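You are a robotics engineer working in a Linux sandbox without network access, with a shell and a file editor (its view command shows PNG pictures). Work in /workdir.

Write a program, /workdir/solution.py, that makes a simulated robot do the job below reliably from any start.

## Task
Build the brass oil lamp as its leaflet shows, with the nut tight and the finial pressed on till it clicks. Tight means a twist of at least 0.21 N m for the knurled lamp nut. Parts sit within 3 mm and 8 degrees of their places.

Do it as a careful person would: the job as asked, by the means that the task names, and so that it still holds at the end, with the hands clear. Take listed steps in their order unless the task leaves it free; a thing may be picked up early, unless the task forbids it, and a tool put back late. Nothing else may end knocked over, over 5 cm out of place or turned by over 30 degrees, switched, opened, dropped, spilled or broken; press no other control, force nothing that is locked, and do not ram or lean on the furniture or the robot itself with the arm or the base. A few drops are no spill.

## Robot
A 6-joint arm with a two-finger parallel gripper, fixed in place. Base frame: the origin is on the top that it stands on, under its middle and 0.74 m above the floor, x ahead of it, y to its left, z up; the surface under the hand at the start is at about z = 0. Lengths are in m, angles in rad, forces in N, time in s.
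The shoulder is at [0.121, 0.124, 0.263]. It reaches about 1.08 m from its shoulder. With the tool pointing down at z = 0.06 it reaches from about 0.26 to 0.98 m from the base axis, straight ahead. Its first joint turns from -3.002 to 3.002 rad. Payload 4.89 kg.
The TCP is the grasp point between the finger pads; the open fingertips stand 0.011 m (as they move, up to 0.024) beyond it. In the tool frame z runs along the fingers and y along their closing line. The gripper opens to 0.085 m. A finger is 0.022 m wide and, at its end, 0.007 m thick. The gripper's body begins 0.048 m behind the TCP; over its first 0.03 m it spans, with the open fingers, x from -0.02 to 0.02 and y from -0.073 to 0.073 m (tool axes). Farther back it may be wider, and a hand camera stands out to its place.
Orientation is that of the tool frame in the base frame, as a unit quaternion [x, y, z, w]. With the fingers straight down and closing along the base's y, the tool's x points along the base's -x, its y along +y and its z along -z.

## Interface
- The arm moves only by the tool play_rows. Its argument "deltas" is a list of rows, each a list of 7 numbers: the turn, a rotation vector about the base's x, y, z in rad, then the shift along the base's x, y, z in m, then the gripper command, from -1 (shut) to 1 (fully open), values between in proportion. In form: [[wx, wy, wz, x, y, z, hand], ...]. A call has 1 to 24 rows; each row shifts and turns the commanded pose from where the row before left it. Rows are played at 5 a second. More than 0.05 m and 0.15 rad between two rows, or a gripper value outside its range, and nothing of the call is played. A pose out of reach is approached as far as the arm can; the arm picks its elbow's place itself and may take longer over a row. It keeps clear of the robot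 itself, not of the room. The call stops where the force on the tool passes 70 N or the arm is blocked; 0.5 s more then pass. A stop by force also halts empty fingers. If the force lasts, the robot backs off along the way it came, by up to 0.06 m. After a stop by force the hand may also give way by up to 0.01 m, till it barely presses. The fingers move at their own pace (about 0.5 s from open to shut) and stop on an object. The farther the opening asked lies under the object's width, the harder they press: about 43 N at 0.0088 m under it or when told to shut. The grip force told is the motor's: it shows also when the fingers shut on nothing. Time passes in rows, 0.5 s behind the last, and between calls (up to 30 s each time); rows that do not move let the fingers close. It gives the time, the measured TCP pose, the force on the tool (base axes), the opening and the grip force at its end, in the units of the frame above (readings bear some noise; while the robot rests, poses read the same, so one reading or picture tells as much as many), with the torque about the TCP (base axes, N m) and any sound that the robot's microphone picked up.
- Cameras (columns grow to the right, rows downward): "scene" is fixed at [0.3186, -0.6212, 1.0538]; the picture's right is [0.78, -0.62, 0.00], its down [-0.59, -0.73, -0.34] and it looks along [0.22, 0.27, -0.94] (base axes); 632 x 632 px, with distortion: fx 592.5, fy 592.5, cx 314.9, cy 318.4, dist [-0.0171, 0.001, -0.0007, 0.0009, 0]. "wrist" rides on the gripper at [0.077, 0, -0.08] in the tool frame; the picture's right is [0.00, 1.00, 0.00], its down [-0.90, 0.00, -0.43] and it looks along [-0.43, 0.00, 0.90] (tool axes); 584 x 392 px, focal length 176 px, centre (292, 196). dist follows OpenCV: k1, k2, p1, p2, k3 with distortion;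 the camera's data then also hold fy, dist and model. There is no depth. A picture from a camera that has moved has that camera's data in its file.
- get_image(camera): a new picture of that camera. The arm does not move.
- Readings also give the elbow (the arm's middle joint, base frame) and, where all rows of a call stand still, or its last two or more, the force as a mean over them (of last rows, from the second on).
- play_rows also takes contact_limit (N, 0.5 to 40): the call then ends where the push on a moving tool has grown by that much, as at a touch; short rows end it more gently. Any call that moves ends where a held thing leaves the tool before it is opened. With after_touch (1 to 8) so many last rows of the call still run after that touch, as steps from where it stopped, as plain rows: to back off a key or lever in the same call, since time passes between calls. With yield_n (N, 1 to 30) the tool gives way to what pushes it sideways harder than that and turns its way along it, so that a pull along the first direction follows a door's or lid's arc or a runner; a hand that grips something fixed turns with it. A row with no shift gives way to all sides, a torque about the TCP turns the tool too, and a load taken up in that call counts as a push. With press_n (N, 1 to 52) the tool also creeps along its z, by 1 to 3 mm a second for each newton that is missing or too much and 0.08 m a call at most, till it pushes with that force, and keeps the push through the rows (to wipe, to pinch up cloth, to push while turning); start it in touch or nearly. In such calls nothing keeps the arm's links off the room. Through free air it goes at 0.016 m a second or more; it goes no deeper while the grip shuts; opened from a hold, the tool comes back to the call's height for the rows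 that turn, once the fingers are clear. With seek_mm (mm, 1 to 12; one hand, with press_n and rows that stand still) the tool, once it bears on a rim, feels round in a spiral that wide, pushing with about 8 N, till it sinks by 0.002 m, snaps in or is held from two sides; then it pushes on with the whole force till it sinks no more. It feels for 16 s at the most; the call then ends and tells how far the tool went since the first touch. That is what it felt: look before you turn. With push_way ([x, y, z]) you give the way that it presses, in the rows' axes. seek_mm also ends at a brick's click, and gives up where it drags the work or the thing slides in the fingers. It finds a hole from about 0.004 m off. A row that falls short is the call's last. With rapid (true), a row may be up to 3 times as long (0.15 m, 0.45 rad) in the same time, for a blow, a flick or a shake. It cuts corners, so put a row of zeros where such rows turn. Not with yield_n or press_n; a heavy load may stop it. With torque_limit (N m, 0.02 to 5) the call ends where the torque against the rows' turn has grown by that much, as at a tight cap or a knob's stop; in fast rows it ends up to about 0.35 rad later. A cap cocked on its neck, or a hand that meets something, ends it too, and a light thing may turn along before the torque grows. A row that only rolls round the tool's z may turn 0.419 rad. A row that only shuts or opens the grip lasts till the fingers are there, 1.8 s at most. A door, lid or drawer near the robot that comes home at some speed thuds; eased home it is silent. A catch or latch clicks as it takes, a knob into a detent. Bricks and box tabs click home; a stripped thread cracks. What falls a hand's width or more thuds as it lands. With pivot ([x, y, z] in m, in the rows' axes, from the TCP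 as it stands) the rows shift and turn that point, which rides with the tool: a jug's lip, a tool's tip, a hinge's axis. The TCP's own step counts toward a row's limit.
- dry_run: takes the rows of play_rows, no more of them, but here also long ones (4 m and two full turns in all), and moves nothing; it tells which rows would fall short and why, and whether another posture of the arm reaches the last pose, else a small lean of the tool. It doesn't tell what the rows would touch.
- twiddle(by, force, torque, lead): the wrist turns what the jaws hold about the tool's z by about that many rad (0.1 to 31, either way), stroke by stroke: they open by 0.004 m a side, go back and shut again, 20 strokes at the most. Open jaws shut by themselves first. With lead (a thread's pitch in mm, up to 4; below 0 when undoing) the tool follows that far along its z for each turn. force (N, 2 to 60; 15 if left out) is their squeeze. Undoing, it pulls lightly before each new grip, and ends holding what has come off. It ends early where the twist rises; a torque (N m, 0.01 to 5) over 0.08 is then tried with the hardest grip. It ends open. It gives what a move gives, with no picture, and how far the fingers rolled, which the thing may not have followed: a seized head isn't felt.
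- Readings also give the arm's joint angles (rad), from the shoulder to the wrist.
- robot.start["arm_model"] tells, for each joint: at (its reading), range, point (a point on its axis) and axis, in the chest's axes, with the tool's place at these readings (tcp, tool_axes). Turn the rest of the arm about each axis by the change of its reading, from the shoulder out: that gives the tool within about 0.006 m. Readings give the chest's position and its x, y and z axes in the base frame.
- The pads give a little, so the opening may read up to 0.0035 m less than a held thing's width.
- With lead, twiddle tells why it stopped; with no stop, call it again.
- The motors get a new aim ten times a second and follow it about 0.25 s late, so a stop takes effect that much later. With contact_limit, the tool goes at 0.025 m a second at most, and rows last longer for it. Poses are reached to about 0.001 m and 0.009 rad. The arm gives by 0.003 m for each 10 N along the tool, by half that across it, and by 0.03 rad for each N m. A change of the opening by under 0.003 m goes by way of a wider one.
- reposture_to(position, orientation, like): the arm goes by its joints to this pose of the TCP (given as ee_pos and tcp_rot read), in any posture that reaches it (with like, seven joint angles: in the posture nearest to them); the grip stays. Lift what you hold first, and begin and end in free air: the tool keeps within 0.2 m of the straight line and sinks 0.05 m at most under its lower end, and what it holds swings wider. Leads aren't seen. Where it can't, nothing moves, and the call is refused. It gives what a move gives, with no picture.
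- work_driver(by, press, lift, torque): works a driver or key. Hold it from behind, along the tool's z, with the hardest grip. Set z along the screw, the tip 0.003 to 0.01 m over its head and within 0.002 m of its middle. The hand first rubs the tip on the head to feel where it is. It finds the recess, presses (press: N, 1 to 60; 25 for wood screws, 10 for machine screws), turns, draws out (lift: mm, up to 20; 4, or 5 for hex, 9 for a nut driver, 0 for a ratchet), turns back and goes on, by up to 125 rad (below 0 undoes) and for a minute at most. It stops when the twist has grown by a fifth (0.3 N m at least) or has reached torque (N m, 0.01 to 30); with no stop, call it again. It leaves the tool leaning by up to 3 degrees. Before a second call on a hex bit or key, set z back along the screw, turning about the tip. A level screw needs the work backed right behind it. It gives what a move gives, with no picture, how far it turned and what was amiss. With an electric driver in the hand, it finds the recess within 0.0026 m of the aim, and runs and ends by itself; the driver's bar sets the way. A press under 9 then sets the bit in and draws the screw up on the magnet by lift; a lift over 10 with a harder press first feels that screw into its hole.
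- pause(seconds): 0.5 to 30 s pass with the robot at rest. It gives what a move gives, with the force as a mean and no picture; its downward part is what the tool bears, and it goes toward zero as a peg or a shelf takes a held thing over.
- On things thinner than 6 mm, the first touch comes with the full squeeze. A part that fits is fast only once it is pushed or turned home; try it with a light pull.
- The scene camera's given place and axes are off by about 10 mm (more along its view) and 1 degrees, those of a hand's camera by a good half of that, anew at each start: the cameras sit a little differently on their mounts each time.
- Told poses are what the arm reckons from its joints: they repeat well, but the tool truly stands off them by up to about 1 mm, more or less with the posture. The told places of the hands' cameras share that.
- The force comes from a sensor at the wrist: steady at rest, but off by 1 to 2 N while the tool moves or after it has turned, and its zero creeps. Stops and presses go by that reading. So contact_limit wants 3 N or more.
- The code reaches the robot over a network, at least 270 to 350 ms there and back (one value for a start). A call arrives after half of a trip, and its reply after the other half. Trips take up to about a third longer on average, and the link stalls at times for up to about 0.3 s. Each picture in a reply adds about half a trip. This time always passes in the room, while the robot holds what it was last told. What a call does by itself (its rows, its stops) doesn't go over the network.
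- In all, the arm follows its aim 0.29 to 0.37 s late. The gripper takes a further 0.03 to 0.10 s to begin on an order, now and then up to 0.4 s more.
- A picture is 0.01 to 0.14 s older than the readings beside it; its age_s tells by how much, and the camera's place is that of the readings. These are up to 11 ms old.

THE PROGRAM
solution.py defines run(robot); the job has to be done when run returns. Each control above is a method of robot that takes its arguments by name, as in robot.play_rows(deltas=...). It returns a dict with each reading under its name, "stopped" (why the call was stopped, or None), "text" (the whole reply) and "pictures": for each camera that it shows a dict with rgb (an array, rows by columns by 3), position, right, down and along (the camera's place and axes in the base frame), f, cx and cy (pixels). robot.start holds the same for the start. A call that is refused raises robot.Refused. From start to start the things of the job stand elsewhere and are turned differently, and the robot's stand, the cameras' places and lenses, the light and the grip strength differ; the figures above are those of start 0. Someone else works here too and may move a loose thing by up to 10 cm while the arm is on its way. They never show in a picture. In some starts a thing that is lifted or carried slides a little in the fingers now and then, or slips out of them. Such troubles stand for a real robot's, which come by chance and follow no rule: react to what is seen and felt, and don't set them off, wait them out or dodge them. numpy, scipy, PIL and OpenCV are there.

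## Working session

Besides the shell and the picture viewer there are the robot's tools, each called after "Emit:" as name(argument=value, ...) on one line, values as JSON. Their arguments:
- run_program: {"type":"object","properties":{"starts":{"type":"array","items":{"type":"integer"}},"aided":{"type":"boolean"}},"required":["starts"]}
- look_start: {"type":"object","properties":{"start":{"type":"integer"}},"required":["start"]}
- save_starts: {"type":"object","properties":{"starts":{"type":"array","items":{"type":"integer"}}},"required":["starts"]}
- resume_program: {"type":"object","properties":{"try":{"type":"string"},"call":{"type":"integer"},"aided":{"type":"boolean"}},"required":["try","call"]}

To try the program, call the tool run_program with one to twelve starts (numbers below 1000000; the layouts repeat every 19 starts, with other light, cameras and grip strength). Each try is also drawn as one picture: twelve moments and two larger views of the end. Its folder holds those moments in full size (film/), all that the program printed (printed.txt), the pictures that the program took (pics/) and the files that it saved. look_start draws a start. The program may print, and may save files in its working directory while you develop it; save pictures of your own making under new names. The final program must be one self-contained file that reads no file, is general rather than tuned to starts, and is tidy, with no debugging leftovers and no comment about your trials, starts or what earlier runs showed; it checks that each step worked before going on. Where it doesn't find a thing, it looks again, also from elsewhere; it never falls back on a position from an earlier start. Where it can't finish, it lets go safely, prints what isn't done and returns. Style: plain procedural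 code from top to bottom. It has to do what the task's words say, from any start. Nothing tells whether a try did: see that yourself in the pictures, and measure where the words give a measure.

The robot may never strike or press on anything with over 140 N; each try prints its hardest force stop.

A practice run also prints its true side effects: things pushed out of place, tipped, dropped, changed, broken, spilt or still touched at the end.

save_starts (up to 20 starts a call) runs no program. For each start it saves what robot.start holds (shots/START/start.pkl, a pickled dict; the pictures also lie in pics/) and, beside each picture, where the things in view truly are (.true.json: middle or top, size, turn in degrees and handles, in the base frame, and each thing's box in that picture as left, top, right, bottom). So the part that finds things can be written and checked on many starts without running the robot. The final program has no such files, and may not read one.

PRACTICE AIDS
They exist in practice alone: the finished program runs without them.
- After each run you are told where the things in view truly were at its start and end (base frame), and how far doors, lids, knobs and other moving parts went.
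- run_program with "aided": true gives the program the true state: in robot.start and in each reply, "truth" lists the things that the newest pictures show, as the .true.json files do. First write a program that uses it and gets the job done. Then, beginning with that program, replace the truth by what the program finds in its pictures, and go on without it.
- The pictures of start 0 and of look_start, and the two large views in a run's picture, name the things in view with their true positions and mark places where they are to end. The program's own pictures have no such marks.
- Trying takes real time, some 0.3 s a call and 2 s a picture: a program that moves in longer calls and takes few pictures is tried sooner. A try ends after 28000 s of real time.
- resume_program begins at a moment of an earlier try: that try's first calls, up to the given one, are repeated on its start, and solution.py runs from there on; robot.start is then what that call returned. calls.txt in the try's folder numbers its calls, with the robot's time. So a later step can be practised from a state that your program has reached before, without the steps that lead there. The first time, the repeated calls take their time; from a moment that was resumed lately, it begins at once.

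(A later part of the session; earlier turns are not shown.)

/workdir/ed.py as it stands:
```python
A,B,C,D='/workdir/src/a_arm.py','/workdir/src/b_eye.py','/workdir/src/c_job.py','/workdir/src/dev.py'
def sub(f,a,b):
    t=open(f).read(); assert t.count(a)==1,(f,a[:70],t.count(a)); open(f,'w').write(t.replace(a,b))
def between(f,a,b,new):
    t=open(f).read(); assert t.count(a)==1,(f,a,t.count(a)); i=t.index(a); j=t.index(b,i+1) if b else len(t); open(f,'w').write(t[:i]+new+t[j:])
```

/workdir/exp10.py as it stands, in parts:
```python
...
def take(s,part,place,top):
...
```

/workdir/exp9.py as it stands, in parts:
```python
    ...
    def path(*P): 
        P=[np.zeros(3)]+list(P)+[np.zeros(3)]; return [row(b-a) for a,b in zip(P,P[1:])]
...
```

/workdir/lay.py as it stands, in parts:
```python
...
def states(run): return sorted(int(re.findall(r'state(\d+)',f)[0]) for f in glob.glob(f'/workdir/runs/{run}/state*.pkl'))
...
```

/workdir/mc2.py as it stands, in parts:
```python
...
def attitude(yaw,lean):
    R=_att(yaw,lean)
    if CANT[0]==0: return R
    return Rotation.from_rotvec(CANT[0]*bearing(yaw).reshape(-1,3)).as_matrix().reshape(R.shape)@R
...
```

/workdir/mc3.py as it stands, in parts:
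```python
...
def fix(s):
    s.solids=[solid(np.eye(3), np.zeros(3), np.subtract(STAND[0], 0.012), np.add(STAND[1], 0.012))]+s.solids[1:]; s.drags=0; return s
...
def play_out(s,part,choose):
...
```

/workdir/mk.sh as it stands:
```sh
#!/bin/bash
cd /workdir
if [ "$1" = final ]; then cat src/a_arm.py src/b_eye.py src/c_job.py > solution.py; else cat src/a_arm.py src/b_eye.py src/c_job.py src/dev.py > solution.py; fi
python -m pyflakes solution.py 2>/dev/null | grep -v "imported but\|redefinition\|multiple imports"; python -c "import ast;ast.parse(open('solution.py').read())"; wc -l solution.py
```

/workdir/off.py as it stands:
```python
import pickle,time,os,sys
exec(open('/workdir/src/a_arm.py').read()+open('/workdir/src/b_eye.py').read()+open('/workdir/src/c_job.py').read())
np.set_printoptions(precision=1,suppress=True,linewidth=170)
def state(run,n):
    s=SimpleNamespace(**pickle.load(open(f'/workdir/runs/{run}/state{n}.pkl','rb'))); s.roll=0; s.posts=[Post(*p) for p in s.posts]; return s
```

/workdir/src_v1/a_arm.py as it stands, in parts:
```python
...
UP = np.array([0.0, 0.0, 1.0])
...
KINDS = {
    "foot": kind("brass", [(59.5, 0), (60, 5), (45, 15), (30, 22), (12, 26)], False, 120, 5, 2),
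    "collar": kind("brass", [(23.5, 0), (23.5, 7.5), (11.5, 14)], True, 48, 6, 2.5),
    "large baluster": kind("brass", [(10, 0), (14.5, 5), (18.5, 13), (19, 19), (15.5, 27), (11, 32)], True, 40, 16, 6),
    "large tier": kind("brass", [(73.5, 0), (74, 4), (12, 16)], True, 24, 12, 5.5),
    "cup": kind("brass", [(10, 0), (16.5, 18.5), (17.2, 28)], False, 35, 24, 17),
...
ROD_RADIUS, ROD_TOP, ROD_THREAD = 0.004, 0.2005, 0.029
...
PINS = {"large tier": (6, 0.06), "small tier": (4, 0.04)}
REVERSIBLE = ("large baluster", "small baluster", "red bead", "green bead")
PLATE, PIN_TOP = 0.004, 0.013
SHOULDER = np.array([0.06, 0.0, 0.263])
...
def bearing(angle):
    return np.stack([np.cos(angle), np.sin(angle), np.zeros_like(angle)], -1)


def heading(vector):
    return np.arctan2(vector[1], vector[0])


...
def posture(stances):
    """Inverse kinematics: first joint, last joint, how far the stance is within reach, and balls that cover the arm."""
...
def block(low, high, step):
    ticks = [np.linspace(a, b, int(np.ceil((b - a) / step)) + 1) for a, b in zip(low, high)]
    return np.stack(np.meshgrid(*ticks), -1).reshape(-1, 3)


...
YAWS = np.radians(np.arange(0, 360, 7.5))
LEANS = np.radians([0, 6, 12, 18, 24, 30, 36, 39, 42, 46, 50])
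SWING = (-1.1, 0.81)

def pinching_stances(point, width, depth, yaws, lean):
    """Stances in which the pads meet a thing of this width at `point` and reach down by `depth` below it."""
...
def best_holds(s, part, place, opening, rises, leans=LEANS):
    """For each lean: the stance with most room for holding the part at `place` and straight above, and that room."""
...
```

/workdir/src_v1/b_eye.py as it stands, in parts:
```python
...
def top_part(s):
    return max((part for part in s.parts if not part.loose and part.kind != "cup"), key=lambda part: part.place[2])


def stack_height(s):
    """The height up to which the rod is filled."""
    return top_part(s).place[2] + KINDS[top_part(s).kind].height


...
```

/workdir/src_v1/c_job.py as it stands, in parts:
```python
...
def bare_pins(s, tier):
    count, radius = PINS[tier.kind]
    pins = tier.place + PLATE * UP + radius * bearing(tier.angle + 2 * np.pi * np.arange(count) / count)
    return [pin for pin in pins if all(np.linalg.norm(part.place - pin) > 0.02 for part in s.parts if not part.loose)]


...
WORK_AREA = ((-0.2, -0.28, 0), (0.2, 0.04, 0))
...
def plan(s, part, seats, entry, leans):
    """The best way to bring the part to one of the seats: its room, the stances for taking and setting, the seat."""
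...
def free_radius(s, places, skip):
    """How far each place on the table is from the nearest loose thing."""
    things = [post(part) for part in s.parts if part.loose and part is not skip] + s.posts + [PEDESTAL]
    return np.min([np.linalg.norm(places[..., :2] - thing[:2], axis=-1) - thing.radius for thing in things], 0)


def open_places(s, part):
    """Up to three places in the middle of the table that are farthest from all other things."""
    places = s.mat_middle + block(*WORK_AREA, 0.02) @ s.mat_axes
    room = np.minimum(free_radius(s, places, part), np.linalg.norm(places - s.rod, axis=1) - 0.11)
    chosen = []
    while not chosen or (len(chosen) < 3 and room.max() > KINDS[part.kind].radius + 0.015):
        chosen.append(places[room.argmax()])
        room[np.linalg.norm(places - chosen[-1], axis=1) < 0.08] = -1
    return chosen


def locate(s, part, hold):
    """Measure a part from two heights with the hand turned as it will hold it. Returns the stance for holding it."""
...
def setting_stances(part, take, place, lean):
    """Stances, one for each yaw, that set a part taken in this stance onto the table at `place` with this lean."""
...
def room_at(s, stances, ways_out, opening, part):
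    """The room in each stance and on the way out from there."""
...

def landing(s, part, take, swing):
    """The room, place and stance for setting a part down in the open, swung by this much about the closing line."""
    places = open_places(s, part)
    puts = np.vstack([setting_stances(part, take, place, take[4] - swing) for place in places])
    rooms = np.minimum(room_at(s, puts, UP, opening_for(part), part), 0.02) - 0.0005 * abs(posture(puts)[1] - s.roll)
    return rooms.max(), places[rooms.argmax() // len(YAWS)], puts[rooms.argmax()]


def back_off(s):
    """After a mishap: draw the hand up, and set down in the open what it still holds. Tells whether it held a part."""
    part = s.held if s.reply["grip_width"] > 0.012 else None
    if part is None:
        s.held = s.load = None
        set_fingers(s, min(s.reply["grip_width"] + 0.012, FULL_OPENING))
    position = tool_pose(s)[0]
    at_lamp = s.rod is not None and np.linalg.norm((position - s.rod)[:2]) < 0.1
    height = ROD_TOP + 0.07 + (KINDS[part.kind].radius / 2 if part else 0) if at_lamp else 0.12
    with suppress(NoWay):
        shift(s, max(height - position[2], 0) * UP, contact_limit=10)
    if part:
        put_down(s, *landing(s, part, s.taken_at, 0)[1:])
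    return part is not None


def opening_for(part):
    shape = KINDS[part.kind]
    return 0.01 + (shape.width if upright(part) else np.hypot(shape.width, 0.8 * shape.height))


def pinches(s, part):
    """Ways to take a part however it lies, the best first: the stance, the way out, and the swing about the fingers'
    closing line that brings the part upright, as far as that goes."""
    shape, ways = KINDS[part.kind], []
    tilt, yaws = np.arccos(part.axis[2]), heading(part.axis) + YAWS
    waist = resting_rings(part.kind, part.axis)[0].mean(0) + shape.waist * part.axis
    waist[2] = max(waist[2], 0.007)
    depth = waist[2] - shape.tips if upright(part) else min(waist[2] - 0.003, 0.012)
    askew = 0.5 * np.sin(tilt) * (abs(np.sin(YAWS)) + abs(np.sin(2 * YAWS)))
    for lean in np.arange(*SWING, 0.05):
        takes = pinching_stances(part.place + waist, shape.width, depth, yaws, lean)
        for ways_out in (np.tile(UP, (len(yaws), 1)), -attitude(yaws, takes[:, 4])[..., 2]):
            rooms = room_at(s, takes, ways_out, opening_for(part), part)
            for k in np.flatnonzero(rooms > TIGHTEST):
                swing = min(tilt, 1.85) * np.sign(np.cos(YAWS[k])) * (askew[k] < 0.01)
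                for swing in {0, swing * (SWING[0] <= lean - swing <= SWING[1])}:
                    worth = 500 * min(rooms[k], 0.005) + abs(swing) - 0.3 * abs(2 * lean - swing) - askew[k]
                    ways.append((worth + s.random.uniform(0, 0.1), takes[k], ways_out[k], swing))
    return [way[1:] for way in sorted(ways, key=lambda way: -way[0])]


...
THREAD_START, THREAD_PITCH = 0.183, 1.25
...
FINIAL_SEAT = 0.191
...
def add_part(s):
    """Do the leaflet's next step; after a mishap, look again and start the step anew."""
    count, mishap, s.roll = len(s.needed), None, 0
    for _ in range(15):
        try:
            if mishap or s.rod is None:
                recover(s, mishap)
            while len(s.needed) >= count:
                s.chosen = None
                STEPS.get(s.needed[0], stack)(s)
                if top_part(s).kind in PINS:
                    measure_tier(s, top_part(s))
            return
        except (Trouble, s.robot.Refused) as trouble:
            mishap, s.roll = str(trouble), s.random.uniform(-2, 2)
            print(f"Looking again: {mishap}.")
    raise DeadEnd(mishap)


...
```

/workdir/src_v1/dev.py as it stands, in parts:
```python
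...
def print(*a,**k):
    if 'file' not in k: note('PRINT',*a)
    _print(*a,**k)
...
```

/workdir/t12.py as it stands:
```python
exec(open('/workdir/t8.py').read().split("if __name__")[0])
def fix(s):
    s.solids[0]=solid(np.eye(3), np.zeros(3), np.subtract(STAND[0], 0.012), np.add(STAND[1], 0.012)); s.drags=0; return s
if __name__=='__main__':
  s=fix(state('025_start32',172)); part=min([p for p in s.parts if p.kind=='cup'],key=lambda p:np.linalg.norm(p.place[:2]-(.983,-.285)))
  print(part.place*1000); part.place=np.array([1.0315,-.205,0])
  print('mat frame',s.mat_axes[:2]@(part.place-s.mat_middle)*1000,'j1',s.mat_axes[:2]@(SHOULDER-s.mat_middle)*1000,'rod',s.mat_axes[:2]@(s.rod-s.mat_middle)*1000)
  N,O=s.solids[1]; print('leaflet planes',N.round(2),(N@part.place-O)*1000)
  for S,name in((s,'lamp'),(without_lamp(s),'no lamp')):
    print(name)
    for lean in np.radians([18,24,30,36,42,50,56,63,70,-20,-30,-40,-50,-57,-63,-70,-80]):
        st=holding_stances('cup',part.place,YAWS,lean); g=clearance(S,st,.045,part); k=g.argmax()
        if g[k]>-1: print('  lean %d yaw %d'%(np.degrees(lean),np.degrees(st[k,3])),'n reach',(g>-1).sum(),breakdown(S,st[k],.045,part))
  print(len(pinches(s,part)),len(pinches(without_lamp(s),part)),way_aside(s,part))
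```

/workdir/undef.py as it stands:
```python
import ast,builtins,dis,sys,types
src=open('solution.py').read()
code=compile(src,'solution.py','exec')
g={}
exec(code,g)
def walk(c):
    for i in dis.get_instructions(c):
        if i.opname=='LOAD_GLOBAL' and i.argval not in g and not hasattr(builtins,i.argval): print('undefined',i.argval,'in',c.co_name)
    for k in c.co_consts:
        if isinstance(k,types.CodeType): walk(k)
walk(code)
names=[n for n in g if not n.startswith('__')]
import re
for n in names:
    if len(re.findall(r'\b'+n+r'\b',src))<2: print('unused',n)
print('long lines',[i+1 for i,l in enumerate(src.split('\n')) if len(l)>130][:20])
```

```bash
cd /workdir && python - <<'E'
from ed import *
between(C,'def landing(s, part, take, swing):','def back_off(s):','''def righting_room(s, part, places, axes):
    """The room for a pinch that swings a fallen part upright, if it lay at each of these places with each axis."""
    swing, yaws = min(np.arccos(max(axes[0, 2], -1)), FULL_SWING), heading(axes.T)
    takes = (pinching_stances(places + 0.012 * UP, KINDS[part.kind].width, 0.009, yaws + turn, np.mean(SWING) + lean)
             for turn, lean in ((0, swing / 2), (np.pi, -swing / 2)))
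    return np.max([room_at(s, stances, UP, opening_for(part), part) for stances in takes], 0)


def landing(s, part, take, swing):
    """The room, place and stance for setting a part down in the open, swung by this much about the closing line.
    One that won't stand yet is laid so that it can be righted next."""
    places = open_places(s, part)
    puts = np.vstack([setting_stances(part, take, place, take[4] - swing) for place in places])
    places = np.repeat(places, len(YAWS), 0)
    rooms = np.minimum(room_at(s, puts, UP, opening_for(part), part), 0.02) - 0.0005 * abs(posture(puts)[1] - s.roll)
    axes = attitude(puts[:, 3], puts[:, 4]) @ (part.axis @ attitude(take[3], take[4]))
    next_rooms = righting_room(s, part, places, axes) if axes[0, 2] < 0.9 else 0
    best = (rooms + 5 * np.clip(next_rooms, 0, 0.007) * (rooms > 0.002)).argmax()
    return rooms[best], places[best], puts[best]


''')
sub(A,'SWING = (-1.1, 0.81)','SWING, FULL_SWING = (-1.1, 0.81), 1.85')
sub(C,'swing = min(tilt, 1.85) *','swing = min(tilt, FULL_SWING) *')
sub(C,'"""Up to three places in the middle','"""Up to five places in the middle')
sub(C,'(len(chosen) < 3 and','(len(chosen) < 5 and')
E
timeout 560 python mc3.py | cut -c1-200
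```

```text
025_start24 2 180@0.59:45>-60#0(7s) 72@0.36:37>-34#0(4s)
025_start24 1 72@0.85:22>-49#0(3s)
025_start26 2 72@0.42:0>0#0(5s) 72@0.35:-34>37#0(4s)
025_start26 1 72@0.80:22>-49#0(4s)
025_start27 2 72@0.74:8>8#0(4s) 72@0.43:-37>34#0(4s)
025_start27 3 180@0.76:11>11#0(4s) 180@0.59:45>-60#0(4s) 72@0.43:-37>34#0(4s)
025_start28 3 180@0.52:0>0#0(3s) 180@0.71:45>-60#0(4s) 72@0.71:37>-34#0(4s)
025_start28 1 72@0.65:14>-57#0(4s)
025_start29 1 72@0.72:-63>8#0(4s)
025_start29 2 180@0.67:45>-60#0(4s) 72@0.37:-28>43#0(4s)
025_start30 2 180@0.70:-60>45#0(3s) 72@0.45:37>-34#0(5s)
025_start30 2 180@0.45:-60>45#0(5s) 72@0.62:-37>34#0(5s)
025_start32 3 180@0.75:-14>-14#0(3s) 180@0.43:45>-60#0(5s) 72@0.51:-34>37#0(5s)
025_start32 1 72@0.74:-37>34#0(4s)
027_start31 1 72@0.77:-28>43#0(4s)
027_start31 1 72@0.79:-28>43#0(4s)
027_start33 2 180@0.68:-60>45#0(5s) 72@0.76:-31>40#0(3s)
027_start33 2 180@0.73:42>-63#0(4s) 72@0.37:37>-34#0(4s)
027_start34 3 180@0.79:0>0#0(4s) 180@0.39:45>-60#0(5s) 72@0.37:34>-37#0(3s)
027_start34 2 180@0.64:45>-60#0(5s) 72@0.37:-37>34#0(4s)
027_start36 1 72@0.51:31>-40#0(5s)
027_start36 2 180@0.54:45>-60#0(5s) 72@0.47:-34>37#0(4s)
027_start38 2 180@0.84:45>-60#0(4s) 72@0.40:-37>34#0(4s)
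027_start38 2 180@0.50:45>-60#0(5s) 72@0.61:34>-37#0(4s)
034_start39 2 72@0.78:0>0#0(4s) 72@0.44:-37>34#0(4s)
034_start39 2 180@0.70:45>-60#0(4s) 72@0.37:31>-40#0(4s)
034_start40 1 72@0.56:-63>8#0(5s)
034_start40 1 72@0.58:-31>40#0(4s)
034_start42 2 180@0.52:45>-60#0(5s) 72@0.42:-25>46#0(4s)
034_start42 1 72@0.67:20>-51#0(4s)
034_start45 1 72@0.72:-37>34#0(3s)
034_start45 2 72@0.35:0>0#0(5s) 72@0.35:-34>37#0(3s)
034_start47 2 180@0.85:42>-63#0(3s) 72@0.39:-34>37#0(4s)
034_start47 3 180@0.48:-11>-11#0(4s) 180@0.39:42>-63#0(5s) 72@0.39:37>-34#0(5s)
034_start54 2 180@0.73:45>-60#0(5s) 72@0.41:28>-43#0(4s)
034_start54 2 180@0.69:45>-60#0(4s) 72@0.41:28>-43#0(4s)
034_start56 1 72@0.58:-34>37#0(5s)
034_start56 2 72@0.62:-40>-40#0(4s) 72@0.77:-37>34#0(3s)
034_start57 3 180@0.66:0>0#0(5s) 180@0.40:45>-60#0(5s) 72@0.48:-37>34#0(4s)
034_start57 2 180@0.67:45>-60#0(4s) 72@0.40:-34>37#0(5s)
Counter({2: 21, 1: 13, 3: 6})
```

```bash
cd /workdir && cat > mc4.py <<'E'
exec(open('/workdir/mc3.py').read().split("if __name__=='__main__':\n    out")[0])
def cases2(seed,n):
    rng=np.random.default_rng(seed)
    for d in sorted(glob.glob('/workdir/runs/0[23][0-9]_start*')):
        run=os.path.basename(d)
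        if run[:3] not in('025','027','034'): continue
        S=[k for k in states(run)]
        if len(S)<8: continue
        for _ in range(n):
            s=fix(state(run,S[rng.integers(1,len(S))])); s.random=np.random.default_rng(1)
            c=[p for p in s.parts if p.loose and p.kind==s.needed[0] and p.kind not in PINS]
            if not c: continue
            part=c[rng.integers(len(c))]
            for _ in range(200):
                w=rng.uniform(0,1)**.3; p=w*part.place+(1-w)*s.rod+np.r_[rng.normal(0,.05,2),0]; p[2]=0
                if free_radius(s,p[None],part)[0]>.02 and np.linalg.norm(p-s.rod)>.08 and min(np.max(N@(p+.005*UP)-O) for N,O in s.solids)>.015: break
            part.place=p; t=np.radians(72 if part.kind=='cup' else 88) if rng.uniform()<.6 or part.kind in REVERSIBLE else np.pi
            part.axis=np.sin(t)*bearing(np.array(rng.uniform(0,6.28)))+np.cos(t)*UP
            yield run,s,part
def final_room(s,part):
    s.roll=0; n=part.kind
    if n=='cup': return plan(s,part,bare_pins(s,top_part(s)),PIN_TOP-PLATE,LEANS)[0]
    if n=='nut': return plan(s,part,[s.rod+THREAD_START*UP],ROD_TOP-THREAD_START,LEANS[:1])[0]
    if n=='finial': return plan(s,part,[s.rod+FINIAL_SEAT*UP],ROD_TOP-FINIAL_SEAT,LEANS)[0]
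    seat=s.rod+stack_height(s)*UP; short=.014*(top_part(s).kind=='small tier')
    return plan(s,part,[seat+short*UP],ROD_TOP-seat[2]-short,LEANS)[0]
if __name__=='__main__':
    out=[]
    for run,s,part in cases2(int(sys.argv[1]),int(sys.argv[2])):
        p0=part.place.copy()
        k,h=play_out(s,part,choose_old); out.append(k); fr=final_room(s,part) if k<9 else 0
        if k>3 or fr<=.001:
            print(run,part.kind,k,'r %.2f'%np.linalg.norm((p0-SHOULDER)[:2]),s.mat_axes[:2]@(p0-s.mat_middle)*1000,'free %.0f rod %.0f'%(free_radius(s,p0[None],part)[0]*1000,np.linalg.norm(p0-s.rod)*1000),'final %.1f'%(fr*1000),*h,flush=True)
    print(Counter(out))
E
(timeout 570 python mc4.py 1 3 > v/mc4_1.txt 2>&1 &) ; timeout 570 python mc4.py 2 3 > v/mc4_2.txt 2>&1; sleep 5; cat v/mc4_1.txt v/mc4_2.txt | cut -c1-260
```

```text
Traceback (most recent call last):
  File "/workdir/mc4.py", line 31, in <module>
    k,h=play_out(s,part,choose_old); out.append(k); fr=final_room(s,part) if k<9 else 0
                                                       ~~~~~~~~~~^^^^^^^^
  File "/workdir/mc4.py", line 22, in final_room
    if n=='cup': return plan(s,part,bare_pins(s,top_part(s)),PIN_TOP-PLATE,LEANS)[0]
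                                    ~~~~~~~~~^^^^^^^^^^^^^^^
  File "<string>", line 1054, in bare_pins
AttributeError: 'types.SimpleNamespace' object has no attribute 'angle'
Traceback (most recent call last):
  File "/workdir/mc4.py", line 31, in <module>
    k,h=play_out(s,part,choose_old); out.append(k); fr=final_room(s,part) if k<9 else 0
                                                       ~~~~~~~~~~^^^^^^^^
  File "/workdir/mc4.py", line 22, in final_room
    if n=='cup': return plan(s,part,bare_pins(s,top_part(s)),PIN_TOP-PLATE,LEANS)[0]
                                    ~~~~~~~~~^^^^^^^^^^^^^^^
  File "<string>", line 1054, in bare_pins
AttributeError: 'types.SimpleNamespace' object has no attribute 'angle'
```

```bash
cd /workdir && sed -i "s/    s.roll=0; n=part.kind/    s.roll=0; n=part.kind; top_part(s).angle=getattr(top_part(s),'angle',0.)/" mc4.py && (timeout 570 python mc4.py 1 3 > v/mc4_1.txt 2>&1 &) ; cd /workdir; timeout 570 python mc4.py 2 3 > v/mc4_2.txt 2>&1; sleep 5; cat v/mc4_1.txt v/mc4_2.txt | cut -c1-260
```

```text
025_start27 nut 2 r 0.48 [-192.9    2.6] free 149 rod 224 final -3.4 180@0.48:45>-60#0(3s) 85@0.41:31>-53#0(2s)
027_start33 cup 99 r 1.00 [269.8 280.2] free 257 rod 452 final 0.0
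027_start34 cup 99 r 0.96 [231.3 270. ] free 155 rod 409 final 0.0
Counter({2: 24, 1: 24, 3: 4, 99: 2})
Counter({2: 28, 1: 26, 3: 1})
```

```bash
cd /workdir && diff -r src src_v1 | head -70; md5sum solution.py final_v1.py; cat v/mc4_1.txt v/mc4_2.txt | cut -c1-260; pgrep -af "mc[0-9]"
```

```text
diff -r src/a_arm.py src_v1/a_arm.py
335c335
< SWING, FULL_SWING = (-1.1, 0.81), 1.85
---
> SWING = (-1.1, 0.81)
diff -r src/c_job.py src_v1/c_job.py
240c240
<     """Up to five places in the middle of the table that are farthest from all other things."""
---
>     """Up to three places in the middle of the table that are farthest from all other things."""
244c244
<     while not chosen or (len(chosen) < 5 and room.max() > KINDS[part.kind].radius + 0.015):
---
>     while not chosen or (len(chosen) < 3 and room.max() > KINDS[part.kind].radius + 0.015):
397,404d396
< def righting_room(s, part, places, axes):
<     """The room for a pinch that swings a fallen part upright, if it lay at each of these places with each axis."""
<     swing, yaws = min(np.arccos(max(axes[0, 2], -1)), FULL_SWING), heading(axes.T)
<     takes = (pinching_stances(places + 0.012 * UP, KINDS[part.kind].width, 0.009, yaws + turn, np.mean(SWING) + lean)
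<              for turn, lean in ((0, swing / 2), (np.pi, -swing / 2)))
<     return np.max([room_at(s, stances, UP, opening_for(part), part) for stances in takes], 0)
< 
< 
406,407c398
<     """The room, place and stance for setting a part down in the open, swung by this much about the closing line.
<     One that won't stand yet is laid so that it can be righted next."""
---
>     """The room, place and stance for setting a part down in the open, swung by this much about the closing line."""
410d400
<     places = np.repeat(places, len(YAWS), 0)
412,415c402
<     axes = attitude(puts[:, 3], puts[:, 4]) @ (part.axis @ attitude(take[3], take[4]))
<     next_rooms = righting_room(s, part, places, axes) if axes[0, 2] < 0.9 else 0
<     best = (rooms + 5 * np.clip(next_rooms, 0, 0.007) * (rooms > 0.002)).argmax()
<     return rooms[best], places[best], puts[best]
---
>     return rooms.max(), places[rooms.argmax() // len(YAWS)], puts[rooms.argmax()]
453c440
<                 swing = min(tilt, FULL_SWING) * np.sign(np.cos(YAWS[k])) * (askew[k] < 0.01)
---
>                 swing = min(tilt, 1.85) * np.sign(np.cos(YAWS[k])) * (askew[k] < 0.01)
755ca35e7e34341311ee5dfd0c972c7e  solution.py
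755ca35e7e34341311ee5dfd0c972c7e  final_v1.py
025_start27 nut 2 r 0.48 [-192.9    2.6] free 149 rod 224 final -3.4 180@0.48:45>-60#0(3s) 85@0.41:31>-53#0(2s)
027_start33 cup 99 r 1.00 [269.8 280.2] free 257 rod 452 final 0.0
027_start34 cup 99 r 0.96 [231.3 270. ] free 155 rod 409 final 0.0
Counter({2: 24, 1: 24, 3: 4, 99: 2})
Counter({2: 28, 1: 26, 3: 1})
```

```bash
cd /workdir && cat > t20.py <<'E'
exec(open('/workdir/mc4.py').read().split("if __name__=='__main__':\n    out=[]\n    for run,s,part in cases2")[0])
for run,s,part in cases2(1,3):
    if run=='025_start27' and part.kind=='nut':
        k,h=play_out(s,part,choose_old); s.roll=0
        print(h,part.place*1000,'rod',s.rod*1000,[(p.kind,round(p.place[2]*1000)) for p in s.parts if not p.loose][-4:])
        print('take',best_holds(s,part,part.place,.045,[.03,.08],LEANS[:1])[0][0]*1000)
        print('put',best_holds(s,part,s.rod+THREAD_START*UP,.037,[.02,.05,.05],LEANS[:1])[0][0]*1000)
        print([np.round(np.array(p[:4])*1000).tolist() for p in s.posts])
        break
E
python t20.py; grep -n "plan nut" runs/025_start27/notes.txt
```

```text
['180@0.48:45>-60#0(5s)', '85@0.41:31>-53#0(3s)'] [  20. -492.    0.] rod [ 243.1 -635.4    0. ] [('cup', 133), ('cup', 133), ('green bead', 145), ('blue disc', 162)]
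take -3.4400091767311096
put 11.499198153614998
[[260.0, -74.0, 32.0, 50.0], [262.0, -170.0, 30.0, 50.0], [184.0, -170.0, 28.0, 50.0], [172.0, -78.0, 27.0, 50.0], [184.0, -112.0, 18.0, 50.0], [252.0, -116.0, 15.0, 50.0], [340.0, -172.0, 15.0, 50.0], [158.0, -142.0, 12.0, 50.0], [416.0, -98.0, 12.0, 50.0], [404.0, -180.0, 23.0, 50.0], [332.0, -102.0, 23.0, 50.0], [332.0, -178.0, 22.0, 50.0], [398.0, -110.0, 17.0, 50.0]]
185:515 plan nut [341.37, -404.73] room 11.5 lean 0.0 yaws [112.5, 97.5]
```

```bash
cd /workdir && python - <<'E'
from ed import *
between(C,'def open_places(s, part):','def locate(s, part, hold):','''def open_places(s, part):
    """Places in the middle of the table that are farthest from all other things; if there are such, only those at
    which the hand has room both upright and leaning."""
    places = s.mat_middle + block(*WORK_AREA, 0.02) @ s.mat_axes
    room = np.minimum(free_radius(s, places, part), np.linalg.norm(places - s.rod, axis=1) - 0.11)
    chosen = []
    while not chosen or (len(chosen) < 5 and room.max() > KINDS[part.kind].radius + 0.015):
        chosen.append(places[room.argmax()])
        room[np.linalg.norm(places - chosen[-1], axis=1) < 0.08] = -1
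    handy = [place for place in chosen
             if all(gap > 0.003 for gap, _ in best_holds(s, part, place, opening_for(part), [0.08], (0, 0.7)))]
    return handy or chosen


''')
E
sed -i 's/if k>3 or fr<=.001:/if k>3 or (k<9 and fr<=.001):/' mc4.py
(timeout 575 python mc4.py 1 3 > v/mc4_1.txt 2>&1 &) ; timeout 575 python mc4.py 3 3 > v/mc4_2.txt 2>&1; sleep 3; cat v/mc4_1.txt v/mc4_2.txt | cut -c1-260
```

```text
027_start33 cup 99 r 1.00 [269.8 280.2] free 257 rod 452 final 0.0
027_start34 cup 99 r 0.96 [231.3 270. ] free 155 rod 409 final 0.0
Counter({2: 24, 1: 24, 3: 4, 99: 2})
Counter({2: 30, 1: 19, 3: 4})
```

```bash
cd /workdir; timeout 300 python t12.py 2>&1 | cut -c1-230; cat t8.py | head -30; cat runs/035_start70/printed.txt | tail -22; ls runs/035_start70/film | tail -5
```

```text
[ 897.2 -333.1    0. ]
mat frame [257.7 290.3] j1 [-574.2 -251.7] rod [ 56.9 -17.5]
leaflet planes [[-0.6 -0.6  0.5]
 [ 0.7 -0.7  0. ]
 [ 0.7  0.7 -0. ]
 [ 0.   0.   1. ]
 [-0.7  0.7 -0. ]
 [-0.7 -0.7  0. ]
 [-0.  -0.  -1. ]] [ -133.5    41.7   -39.7  -271.8  -473.7  -160.3 -1000. ]
lamp
  lean 18 yaw 187 n reach 8 {'base': 14.6, 'solid1': -38.9, 'rod': 9.0}
  lean 24 yaw 187 n reach 12 {'base': 48.0, 'solid1': -42.9, 'rod': -7.3}
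  lean 29 yaw 217 n reach 14 {'base': 20.4, 'solid1': -37.8, 'rod': -0.3}
  lean 36 yaw 225 n reach 15 {'base': 7.5, 'solid1': -31.3, 'rod': -1.8}
  lean 42 yaw 225 n reach 16 {'base': 27.8, 'solid1': -31.3, 'rod': 4.7}
  lean 50 yaw 225 n reach 16 {'base': 12.0, 'solid1': -31.3, 'rod': 11.5}
  lean 56 yaw 225 n reach 16 {'base': -1.6, 'solid1': -31.3, 'cup20': -3.5}
  lean 63 yaw 225 n reach 15 {'base': -17.1, 'solid1': -31.3, 'large tier19': -30.3}
  lean 70 yaw 225 n reach 14 {'base': -32.3, 'large tier19': -47.4}
  lean -20 yaw 0 n reach 8 {'base': 38.8, 'solid1': -38.5, 'rod': 3.7}
  lean -29 yaw 37 n reach 12 {'base': 20.4, 'solid1': -37.8, 'rod': -0.3}
  lean -40 yaw 45 n reach 14 {'base': 21.6, 'solid1': -31.3, 'rod': 2.7}
  lean -50 yaw 45 n reach 13 {'base': 45.2, 'solid1': -31.3, 'rod': 11.5}
  lean -57 yaw 45 n reach 11 {'base': 36.3, 'solid1': -31.3, 'rod': 14.9, 'large tier19': -4.8, 'cup20': -6.4}
  lean -63 yaw 45 n reach 11 {'base': 25.2, 'solid1': -31.3, 'small baluster7': 13.4, 'large tier19': -30.3, 'cup20': -14.3}
  lean -70 yaw 45 n reach 9 {'base': -1.6, 'solid1': -31.3, 'foot0': -4.5, 'cup1': -12.1, 'small baluster7': -25.4, 'cup12': -3.3, 'large tier19': -47.4, 'cup20': -7.4}
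  lean -80 yaw 14 n reach 1 {'base': -102.5}
no lamp
  lean 18 yaw 187 n reach 8 {'base': 14.6, 'solid1': -38.9}
  lean 24 yaw 187 n reach 12 {'base': 48.0, 'solid1': -42.9}
  lean 29 yaw 217 n reach 14 {'base': 20.4, 'solid1': -37.8}
  lean 36 yaw 225 n reach 15 {'base': 7.5, 'solid1': -31.3}
  lean 42 yaw 225 n reach 16 {'base': 27.8, 'solid1': -31.3}
  lean 50 yaw 225 n reach 16 {'base': 12.0, 'solid1': -31.3}
  lean 56 yaw 225 n reach 16 {'base': -1.6, 'solid1': -31.3}
  lean 63 yaw 225 n reach 15 {'base': -17.1, 'solid1': -31.3}
  lean 70 yaw 225 n reach 14 {'base': -32.3}
  lean -20 yaw 0 n reach 8 {'base': 38.8, 'solid1': -38.5}
  lean -29 yaw 37 n reach 12 {'base': 20.4, 'solid1': -37.8}
  lean -40 yaw 45 n reach 14 {'base': 21.6, 'solid1': -31.3}
  lean -50 yaw 45 n reach 13 {'base': 45.2, 'solid1': -31.3}
  lean -57 yaw 45 n reach 11 {'base': 36.3, 'solid1': -31.3}
  lean -63 yaw 45 n reach 11 {'base': 25.2, 'solid1': -31.3, 'small baluster6': 13.4}
  lean -70 yaw 45 n reach 9 {'base': -1.6, 'solid1': -31.3, 'cup0': -12.1, 'small baluster6': -25.4, 'cup11': -3.3}
  lean -80 yaw 14 n reach 1 {'base': -102.5}
0 0 None
exec(open('/workdir/off.py').read())
import copy
def breakdown(s,st,opening,skip,load=None):
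    out={}
    def w(**k):
        t=copy.copy(s); t.parts=[];t.posts=[];t.solids=[];t.rod=None
        for a,b in k.items(): setattr(t,a,b)
        return round(float(clearance(t,st[None],opening,skip,load)[0]*1000),1)
    base=w(); out['base']=base
    for i,so in enumerate(s.solids): out[f'solid{i}']=w(solids=[so])
    out['rod']=w(rod=s.rod)
    for i,p in enumerate(s.parts): out[f'{p.kind}{i}']=w(parts=[p])
    return {k:v for k,v in out.items() if k=='base' or v<min(base,15)}
if __name__=='__main__':
  for run,n,xy in (('027_start35',132,(1.044,-.375)),('027_start33',568,(1.036,-.2336)),('027_start33',225,(.98,-.257))):
    s=state(run,n); part=min([p for p in s.parts if p.kind=='cup'],key=lambda p:np.linalg.norm(p.place[:2]-xy))
    print(run,n,'mat frame',s.mat_axes[:2]@(part.place-s.mat_middle)*1000,'j1',s.mat_axes[:2]@(SHOULDER-s.mat_middle)*1000,'rod',s.mat_axes[:2]@(s.rod-s.mat_middle)*1000)
    for lean in np.radians([24,30,36,42,50,56,63,70,-30,-40,-50,-57,-63,-70,-80]):
        st=holding_stances('cup',part.place,YAWS,lean); g=clearance(s,st,.051,part); k=g.argmax()
        if g[k]>-1: print('  lean %d yaw %d'%(np.degrees(lean),np.degrees(st[k,3])),'n reach',(g>-1).sum(),breakdown(s,st[k],.051,part))
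Looking again: the cup could not be taken as it stood.
Looking again: the cup could not be taken as it stood.
Looking again: the cup could not be taken as it stood.
Looking again: the cup could not be taken as it stood.
Looking again: the cup has slipped out of the fingers.
Looking again: the cup could not be taken as it stood.
Looking again: no cup was found within reach.
Looking again: no cup was found within reach.
Looking again: no cup was found within reach.
Looking again: no cup was found within reach.
Looking again: no cup was found within reach.
Looking again: no cup was found within reach.
Looking again: no cup was found within reach.
Looking again: no cup was found within reach.
Looking again: no cup was found within reach.
Looking again: no cup was found within reach.
Looking again: no cup was found within reach.
Looking again: no cup was found within reach.
Looking again: no cup was found within reach.
Looking again: no cup was found within reach.
Looking again: no cup was found within reach.
Stopped: no cup was found within reach. Not set on the lamp: cup, green bead, blue disc, nut, finial.
07_2267s.png
08_3089s.png
09_3611s.png
10_4214s.png
11_4878s.png
```

```bash
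cd /workdir && python - <<'E'
from ed import *
sub(C,'    for _ in range(15):\n        try:','    for _ in range(20):\n        try:')
E
echo '[{"try":"034_start45","call":536,"steps":1}]' > resume.json && ./mk.sh && python undef.py; sed -n 534,538p runs/034_start45/calls.txt
```

```text
1667 solution.py
unused os
unused traceback
long lines [1604, 1608, 1613, 1629, 1633, 1637, 1638, 1654, 1655, 1658]
534 1191.0 s get_image
535 1196.0 s play_rows
536 1196.3 s get_image
537 1204.4 s play_rows
538 1207.9 s play_rows
```

Emit:
resume_program(try="034_start45", call=536, aided=true)

```text
start 45: the program ran to its end; ended at 1535 s after 123 calls; force stops 0; side effects: none; picture: runs/036_start45/film.png
truly, at the start (base frame, m): lamp foot middle [0.533, -0.199, 0.1], turned -139.0 degrees; wide brass collar middle [0.299, -0.232, 0.007], turned -152.0 degrees; large baluster middle [0.624, -0.549, 0.016], turned 180.0 degrees; large lamp tier middle [0.341, -0.024, 0.008], turned -45.0 degrees; oil cup middle [0.395, -0.288, 0.014], turned 74.0 degrees; oil cup middle [0.99, -0.275, 0.014], turned -64.0 degrees; oil cup middle [0.717, -0.46, 0.014], turned -129.0 degrees; oil cup middle [0.765, -0.38, 0.014], turned 25.0 degrees; oil cup middle [0.906, -0.438, 0.014], turned 35.0 degrees; oil cup middle [0.569, -0.306, 0.014], turned 141.0 degrees; red enamel bead middle [0.599, -0.089, 0.009], turned -70.0 degrees; small baluster middle [0.635, -0.401, 0.012], turned -3.0 degrees; small lamp tier middle [0.453, 0.197, 0.008], turned 27.0 degrees; oil cup middle [0.829, -0.449, 0.014], turned 160.0 degrees; oil cup middle [0.8, -0.233, 0.014], turned -156.0 degrees; oil cup middle [0.657, -0.06, 0.014], turned 147.0 degrees
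truly, at the end (base frame, m): lamp foot middle [0.533, -0.199, 0.1], turned -139.0 degrees; large lamp tier middle [0.533, -0.199, 0.08], turned 13.0 degrees; oil cup middle [0.498, -0.217, 0.147], turned 94.0 degrees; oil cup middle [0.59, -0.217, 0.09], turned -174.0 degrees; oil cup middle [0.476, -0.181, 0.09], turned -133.0 degrees; oil cup middle [0.49, -0.239, 0.09], turned 64.0 degrees; oil cup middle [0.577, -0.158, 0.09], turned -13.0 degrees; oil cup middle [0.552, -0.233, 0.147], turned -120.0 degrees; small lamp tier middle [0.533, -0.199, 0.137], turned -106.0 degrees; oil cup middle [0.546, -0.257, 0.09], turned -171.0 degrees; oil cup middle [0.568, -0.179, 0.147], turned 124.0 degrees; oil cup middle [0.514, -0.164, 0.147], turned 133.0 degrees; knurled lamp nut middle [0.483, 0.022, 0.007], turned -174.0 degrees; pointed finial middle [0.857, -0.309, 0.017], turned -99.0 degrees; lamp leaflet middle [0.787, 0.019, 0.133], turned -41.0 degrees
Looking again: the cup could not be taken as it stood.
Looking again: the cup could not be taken as it stood.
```

```bash
cd /workdir && grep -n "set out\|PRINT\|pose cup\|==\|plan" runs/036_start45/notes.txt | cut -c1-170; ./mk.sh final && python undef.py; md5sum solution.py; cp solution.py final_v2.py; rm -rf src_v2; cp -r src src_v2
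```

```text
1:537 == cup t 1197.8 cpu 1
3:548 set out cup [466.31, -433.71] [277.5, 45.84] [142.47, -60.1]
4:548 PRINT Looking again: the cup could not be taken as it stood.
5:577   pose cup [471.03, -431.1] [72.0, 135.0] 0.98
13:594 set out cup [292.22, -268.5] [135.0, 37.24] [44.97, -34.64]
14:594 PRINT Looking again: the cup could not be taken as it stood.
15:624   pose cup [291.67, -268.38] [0.0, 0.0] 1.06
22:631 plan cup [291.67, -268.38] room 9.03 lean 0.0 yaws [217.5, 285.0]
1589 solution.py
long lines []
ee199f04b97ea70c53d197d82871d7fd  solution.py
```

Emit:
run_program(starts=[76,77,78,80,81,83,85,89,90,91,92,94], aided=false)

```text
start 76: the simulator could not run this start; take another

start 77: the simulator could not run this start; take another

start 78: the program ran to its end; ended at 1541 s after 661 calls; force stops 0; side effects: none; picture: runs/037_start78/film.png
truly, at the start (base frame, m): lamp foot middle [0.571, -0.419, 0.1], turned 118.0 degrees; wide brass collar middle [0.443, -0.218, 0.007], turned 117.0 degrees; large baluster middle [0.838, -0.259, 0.016], turned 8.0 degrees; large lamp tier middle [0.387, -0.079, 0.008], turned -56.0 degrees; oil cup middle [0.696, -0.481, 0.014], turned 12.0 degrees; oil cup middle [0.81, -0.641, 0.014], turned -3.0 degrees; oil cup middle [0.784, -0.353, 0.014], turned 128.0 degrees; oil cup middle [0.888, -0.347, 0.014], turned -80.0 degrees; oil cup middle [0.522, -0.161, 0.014], turned 167.0 degrees; oil cup middle [0.986, -0.278, 0.014], turned 47.0 degrees; red enamel bead middle [0.613, -0.196, 0.009], turned -17.0 degrees; small baluster middle [0.878, -0.447, 0.012], turned 176.0 degrees; small lamp tier middle [0.516, 0.093, 0.008], turned -84.0 degrees; oil cup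 middle [0.498, -0.325, 0.014], turned 169.0 degrees; oil cup middle [0.756, -0.442, 0.014], turned -54.0 degrees; oil cup middle [0.647, -0.577, 0.014], turned 12.0 degrees
truly, at the end (base frame, m): large lamp tier middle [0.571, -0.419, 0.08], turned -3.0 degrees; oil cup middle [0.611, -0.413, 0.147], turned 66.0 degrees; oil cup middle [0.574, -0.359, 0.09], turned -8.0 degrees; oil cup middle [0.566, -0.38, 0.147], turned 114.0 degrees; oil cup middle [0.567, -0.478, 0.09], turned -101.0 degrees; oil cup middle [0.532, -0.424, 0.147], turned -162.0 degrees; oil cup middle [0.521, -0.385, 0.09], turned 21.0 degrees; small lamp tier middle [0.571, -0.419, 0.137], turned -127.0 degrees; oil cup middle [0.577, -0.458, 0.147], turned 163.0 degrees; oil cup middle [0.62, -0.451, 0.09], turned -128.0 degrees; oil cup middle [0.517, -0.445, 0.09], turned 6.0 degrees; oil cup middle [0.624, -0.392, 0.09], turned 150.0 degrees; blue enamel canopy middle [0.571, -0.419, 0.168], turned -149.0 degrees; knurled lamp nut middle [0.571, -0.419, 0.181], turned -12.0 degrees; pointed finial middle [0.571, -0.419, 0.208], turned 141.0 degrees
The lamp is built.

start 80: the program ran to its end; ended at 2029 s after 804 calls; force stops 0; side effects: none; picture: runs/037_start80/film.png
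truly, at the start (base frame, m): lamp foot middle [0.198, -0.582, 0.1], turned 88.0 degrees; wide brass collar middle [0.062, -0.534, 0.007], turned -70.0 degrees; large baluster middle [0.2, -0.705, 0.016], turned -80.0 degrees; large lamp tier middle [0.066, -0.315, 0.008], turned 39.0 degrees; oil cup middle [0.336, -0.794, 0.014], turned -99.0 degrees; oil cup middle [0.251, -0.83, 0.014], turned 41.0 degrees; oil cup middle [0.326, -0.913, 0.014], turned 58.0 degrees; oil cup middle [0.107, -0.941, 0.014], turned 58.0 degrees; oil cup middle [0.399, -0.931, 0.014], turned 80.0 degrees; oil cup middle [0.232, -0.963, 0.014], turned 49.0 degrees; red enamel bead middle [0.32, -0.427, 0.009], turned -123.0 degrees; small baluster middle [0.064, -0.741, 0.012], turned -39.0 degrees; small lamp tier middle [0.372, -0.243, 0.008], turned 79.0 degrees; oil cup middle [0.395, -0.853, 0.014], turned -154.0 degrees; oil cup middle [0.378, -0.707, 0.014], turned 93.0 degrees; oil cup middle [0.128, -0.705, 0.014], turned 7.0 degrees
truly, at the end (base frame, m): large lamp tier middle [0.198, -0.582, 0.08], turned 158.0 degrees; oil cup middle [0.176, -0.637, 0.09], turned -99.0 degrees; oil cup middle [0.139, -0.59, 0.09], turned 3.0 degrees; oil cup middle [0.257, -0.573, 0.09], turned -16.0 degrees; oil cup middle [0.22, -0.526, 0.09], turned 52.0 degrees; oil cup middle [0.238, -0.578, 0.147], turned -53.0 degrees; oil cup middle [0.159, -0.585, 0.147], turned 29.0 degrees; small lamp tier middle [0.198, -0.582, 0.137], turned 50.0 degrees; oil cup middle [0.161, -0.535, 0.09], turned -168.0 degrees; oil cup middle [0.235, -0.629, 0.09], turned 84.0 degrees; oil cup middle [0.195, -0.542, 0.147], turned -10.0 degrees; oil cup middle [0.202, -0.621, 0.147], turned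 70.0 degrees; blue enamel canopy middle [0.198, -0.582, 0.168], turned -106.0 degrees; knurled lamp nut middle [0.198, -0.582, 0.181], turned -163.0 degrees; pointed finial middle [0.198, -0.582, 0.208], turned 73.0 degrees; lamp leaflet middle [0.56, -0.592, 0.133], turned -92.0 degrees
Looking again: the cup has slid in the fingers.
Looking again: the cup has slipped out of the fingers.
Looking again: the cup is not where it was.
Looking again: the cup could not be taken as it stood.
Looking again: the cup has slid in the fingers.
The lamp is built.

start 81: the program ran to its end; ended at 1678 s after 675 calls; force stops 0; side effects: none; picture: runs/037_start81/film.png
truly, at the start (base frame, m): lamp foot middle [0.51, -0.426, 0.1], turned -58.0 degrees; wide brass collar middle [0.708, -0.341, 0.007], turned -60.0 degrees; large baluster middle [0.798, -0.239, 0.016], turned 29.0 degrees; large lamp tier middle [0.312, -0.143, 0.008], turned 27.0 degrees; oil cup middle [0.937, -0.528, 0.014], turned -73.0 degrees; oil cup middle [0.611, -0.491, 0.014], turned -94.0 degrees; oil cup middle [0.757, -0.391, 0.014], turned 28.0 degrees; oil cup middle [0.783, -0.452, 0.014], turned 164.0 degrees; oil cup middle [0.591, -0.309, 0.014], turned 44.0 degrees; oil cup middle [0.742, -0.524, 0.014], turned 94.0 degrees; red enamel bead middle [0.665, -0.111, 0.009], turned -125.0 degrees; small baluster middle [0.744, -0.171, 0.012], turned -82.0 degrees; small lamp tier middle [0.461, 0.061, 0.008], turned 121.0 degrees; oil cup middle [0.827, -0.366, 0.014], turned 32.0 degrees; oil cup middle [0.67, -0.207, 0.014], turned -75.0 degrees; oil cup middle [1.056, -0.253, 0.014], turned -21.0 degrees
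truly, at the end (base frame, m): large lamp tier middle [0.509, -0.427, 0.08], turned 103.0 degrees; oil cup middle [0.49, -0.391, 0.147], turned 38.0 degrees; oil cup middle [0.544, -0.409, 0.147], turned 68.0 degrees; oil cup middle [0.491, -0.485, 0.09], turned 150.0 degrees; oil cup middle [0.526, -0.463, 0.147], turned 83.0 degrees; oil cup middle [0.45, -0.441, 0.09], turned 107.0 degrees; small lamp tier middle [0.509, -0.427, 0.137], turned 71.0 degrees; oil cup middle [0.472, -0.445, 0.147], turned -172.0 degrees; oil cup middle [0.526, -0.37, 0.09], turned -76.0 degrees; oil cup middle [0.468, -0.384, 0.09], turned 141.0 degrees; blue enamel canopy middle [0.509, -0.427, 0.168], turned 109.0 degrees; knurled lamp nut middle [0.509, -0.427, 0.181], turned -157.0 degrees; pointed finial middle [0.509, -0.427, 0.208], turned 101.0 degrees
Looking again: the fingers did not close on the cup.
The lamp is built.

start 83: the program ran to its end; ended at 1420 s after 603 calls; force stops 0; side effects: none; picture: runs/037_start83/film.png
truly, at the start (base frame, m): lamp foot middle [0.533, -0.199, 0.1], turned -139.0 degrees; wide brass collar middle [0.299, -0.232, 0.007], turned -152.0 degrees; large baluster middle [0.624, -0.549, 0.016], turned 180.0 degrees; large lamp tier middle [0.341, -0.024, 0.008], turned -45.0 degrees; oil cup middle [0.395, -0.288, 0.014], turned 74.0 degrees; oil cup middle [0.99, -0.275, 0.014], turned -64.0 degrees; oil cup middle [0.717, -0.46, 0.014], turned -129.0 degrees; oil cup middle [0.765, -0.38, 0.014], turned 25.0 degrees; oil cup middle [0.906, -0.438, 0.014], turned 35.0 degrees; oil cup middle [0.569, -0.306, 0.014], turned 141.0 degrees; red enamel bead middle [0.599, -0.089, 0.009], turned -70.0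 degrees; small baluster middle [0.635, -0.401, 0.012], turned -3.0 degrees; small lamp tier middle [0.453, 0.197, 0.008], turned 27.0 degrees; oil cup middle [0.829, -0.449, 0.014], turned 160.0 degrees; oil cup middle [0.8, -0.233, 0.014], turned -156.0 degrees; oil cup middle [0.657, -0.06, 0.014], turned 147.0 degrees
truly, at the end (base frame, m): lamp foot middle [0.533, -0.199, 0.1], turned -139.0 degrees; large lamp tier middle [0.533, -0.199, 0.08], turned 12.0 degrees; oil cup middle [0.498, -0.218, 0.147], turned 89.0 degrees; oil cup middle [0.59, -0.217, 0.09], turned -177.0 degrees; oil cup middle [0.476, -0.18, 0.09], turned -139.0 degrees; oil cup middle [0.489, -0.239, 0.09], turned 56.0 degrees; oil cup middle [0.577, -0.159, 0.09], turned -14.0 degrees; oil cup middle [0.553, -0.232, 0.147], turned -9.0 degrees; small lamp tier middle [0.533, -0.198, 0.137], turned -104.0 degrees; oil cup middle [0.52, -0.14, 0.09], turned 163.0 degrees; oil cup middle [0.546, -0.257, 0.09], turned -171.0 degrees; oil cup middle [0.512, -0.165, 0.147], turned 88.0 degrees; oil cup middle [0.567, -0.178, 0.147], turned 172.0 degrees; blue enamel canopy middle [0.533, -0.198, 0.168], turned 40.0 degrees; knurled lamp nut middle [0.533, -0.199, 0.181], turned 128.0 degrees; pointed finial middle [0.533, -0.199, 0.208], turned -109.0 degrees
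The lamp is built.

start 85: the simulator could not run this start; take another

start 89: the program ran to its end; ended at 1671 s after 697 calls; force stops 0; side effects: none; picture: runs/037_start89/film.png
truly, at the start (base frame, m): lamp foot middle [0.672, -0.281, 0.1], turned 145.0 degrees; wide brass collar middle [0.689, -0.138, 0.007], turned 45.0 degrees; large baluster middle [0.969, -0.387, 0.016], turned -100.0 degrees; large lamp tier middle [0.454, -0.13, 0.008], turned 128.0 degrees; oil cup middle [0.825, -0.256, 0.014], turned 37.0 degrees; oil cup middle [0.481, -0.46, 0.014], turned 90.0 degrees; oil cup middle [0.713, -0.412, 0.014], turned 133.0 degrees; oil cup middle [0.542, -0.516, 0.014], turned -18.0 degrees; oil cup middle [0.897, -0.333, 0.014], turned 144.0 degrees; oil cup middle [0.983, -0.285, 0.014], turned 59.0 degrees; red enamel bead middle [0.409, -0.282, 0.009], turned 50.0 degrees; small baluster middle [0.808, -0.326, 0.012], turned 56.0 degrees; small lamp tier middle [0.5, 0.085, 0.008], turned -100.0 degrees; oil cup middle [0.681, -0.571, 0.014], turned 55.0 degrees; oil cup middle [0.64, -0.42, 0.014], turned -11.0 degrees; oil cup middle [0.864, -0.396, 0.014], turned -129.0 degrees
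truly, at the end (base frame, m): lamp foot middle [0.672, -0.281, 0.1], turned 145.0 degrees; large lamp tier middle [0.672, -0.281, 0.08], turned 127.0 degrees; oil cup middle [0.68, -0.342, 0.09], turned -53.0 degrees; oil cup middle [0.673, -0.322, 0.147], turned 74.0 degrees; oil cup middle [0.712, -0.281, 0.147], turned 139.0 degrees; oil cup middle [0.632, -0.282, 0.147], turned 33.0 degrees; oil cup middle [0.72, -0.246, 0.09], turned -162.0 degrees; oil cup middle [0.727, -0.305, 0.09], turned -116.0 degrees; small lamp tier middle [0.672, -0.282, 0.137], turned -134.0 degrees; oil cup middle [0.624, -0.317, 0.09], turned 92.0 degrees; oil cup middle [0.671, -0.242, 0.147], turned -133.0 degrees; oil cup middle [0.666, -0.222, 0.09], turned -122.0 degrees; oil cup middle [0.618, -0.258, 0.09], turned -83.0 degrees; blue enamel canopy middle [0.672, -0.282, 0.168], turned -67.0 degrees; knurled lamp nut middle [0.672, -0.281, 0.181], turned 126.0 degrees; pointed finial middle [0.672, -0.281, 0.208], turned 69.0 degrees
Looking again: the large baluster is not where it was.
Looking again: the large tier has slipped out of the fingers.
The lamp is built.

start 90: the simulator could not run this start; take another

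start 91: the simulator could not run this start; take another

start 92: the simulator could not run this start; take another

start 94: the simulator could not run this start; take another
```

```bash
cd /workdir; for d in runs/037_*; do echo "$d: $(ls $d | tr '\n' ' ') pics=$(ls $d/pics 2>/dev/null | wc -l) calls=$(cat $d/calls.txt 2>/dev/null | wc -l)"; done; df -h /workdir /tmp | cat; du -sh runs; free -m; cat ends.py
```

```text
runs/037_start76: pics printed.txt solution.py  pics=316 calls=0
runs/037_start77: pics printed.txt solution.py  pics=318 calls=0
runs/037_start78: calls.txt film film.png pics printed.txt solution.py  pics=338 calls=661
runs/037_start80: calls.txt film film.png pics printed.txt solution.py  pics=446 calls=804
runs/037_start81: calls.txt film film.png pics printed.txt solution.py  pics=366 calls=675
runs/037_start83: calls.txt film film.png pics printed.txt solution.py  pics=320 calls=603
runs/037_start85: pics printed.txt solution.py  pics=326 calls=0
runs/037_start89: calls.txt film film.png pics printed.txt solution.py  pics=398 calls=697
runs/037_start90: pics printed.txt solution.py  pics=336 calls=0
runs/037_start91: pics printed.txt solution.py  pics=366 calls=0
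runs/037_start92: pics printed.txt solution.py  pics=320 calls=0
runs/037_start94: pics printed.txt solution.py  pics=330 calls=0
Filesystem      Size  Used Avail Use% Mounted on
/dev/vda        252G  6.9G   75G   9% /
/dev/vda        252G  6.9G   75G   9% /
5.4G	runs
               total        used        free      shared  buff/cache   available
Mem:            3984         348        3665          13         189        3636
Swap:              0           0           0
import sys,glob
from PIL import Image,ImageDraw
import numpy as np,json
ds=sys.argv[1:]; W=420
out=Image.new('RGB',(W*4,W*((len(ds)+3)//4)))
for i,d in enumerate(ds):
    f=sorted(glob.glob(f'/workdir/runs/{d}/film/*.png'))[-1]; im=Image.open(f).convert('RGB')
    a=np.asarray(im).astype(int)
    w,h=im.size; c=im.crop((int(w*.2),int(h*.2),int(w*.8),int(h*.8))).resize((W,W),Image.LANCZOS)
    ImageDraw.Draw(c).text((4,4),d,fill='white'); out.paste(c,(i%4*W,i//4*W))
out.save('/workdir/v/ends.png')
```

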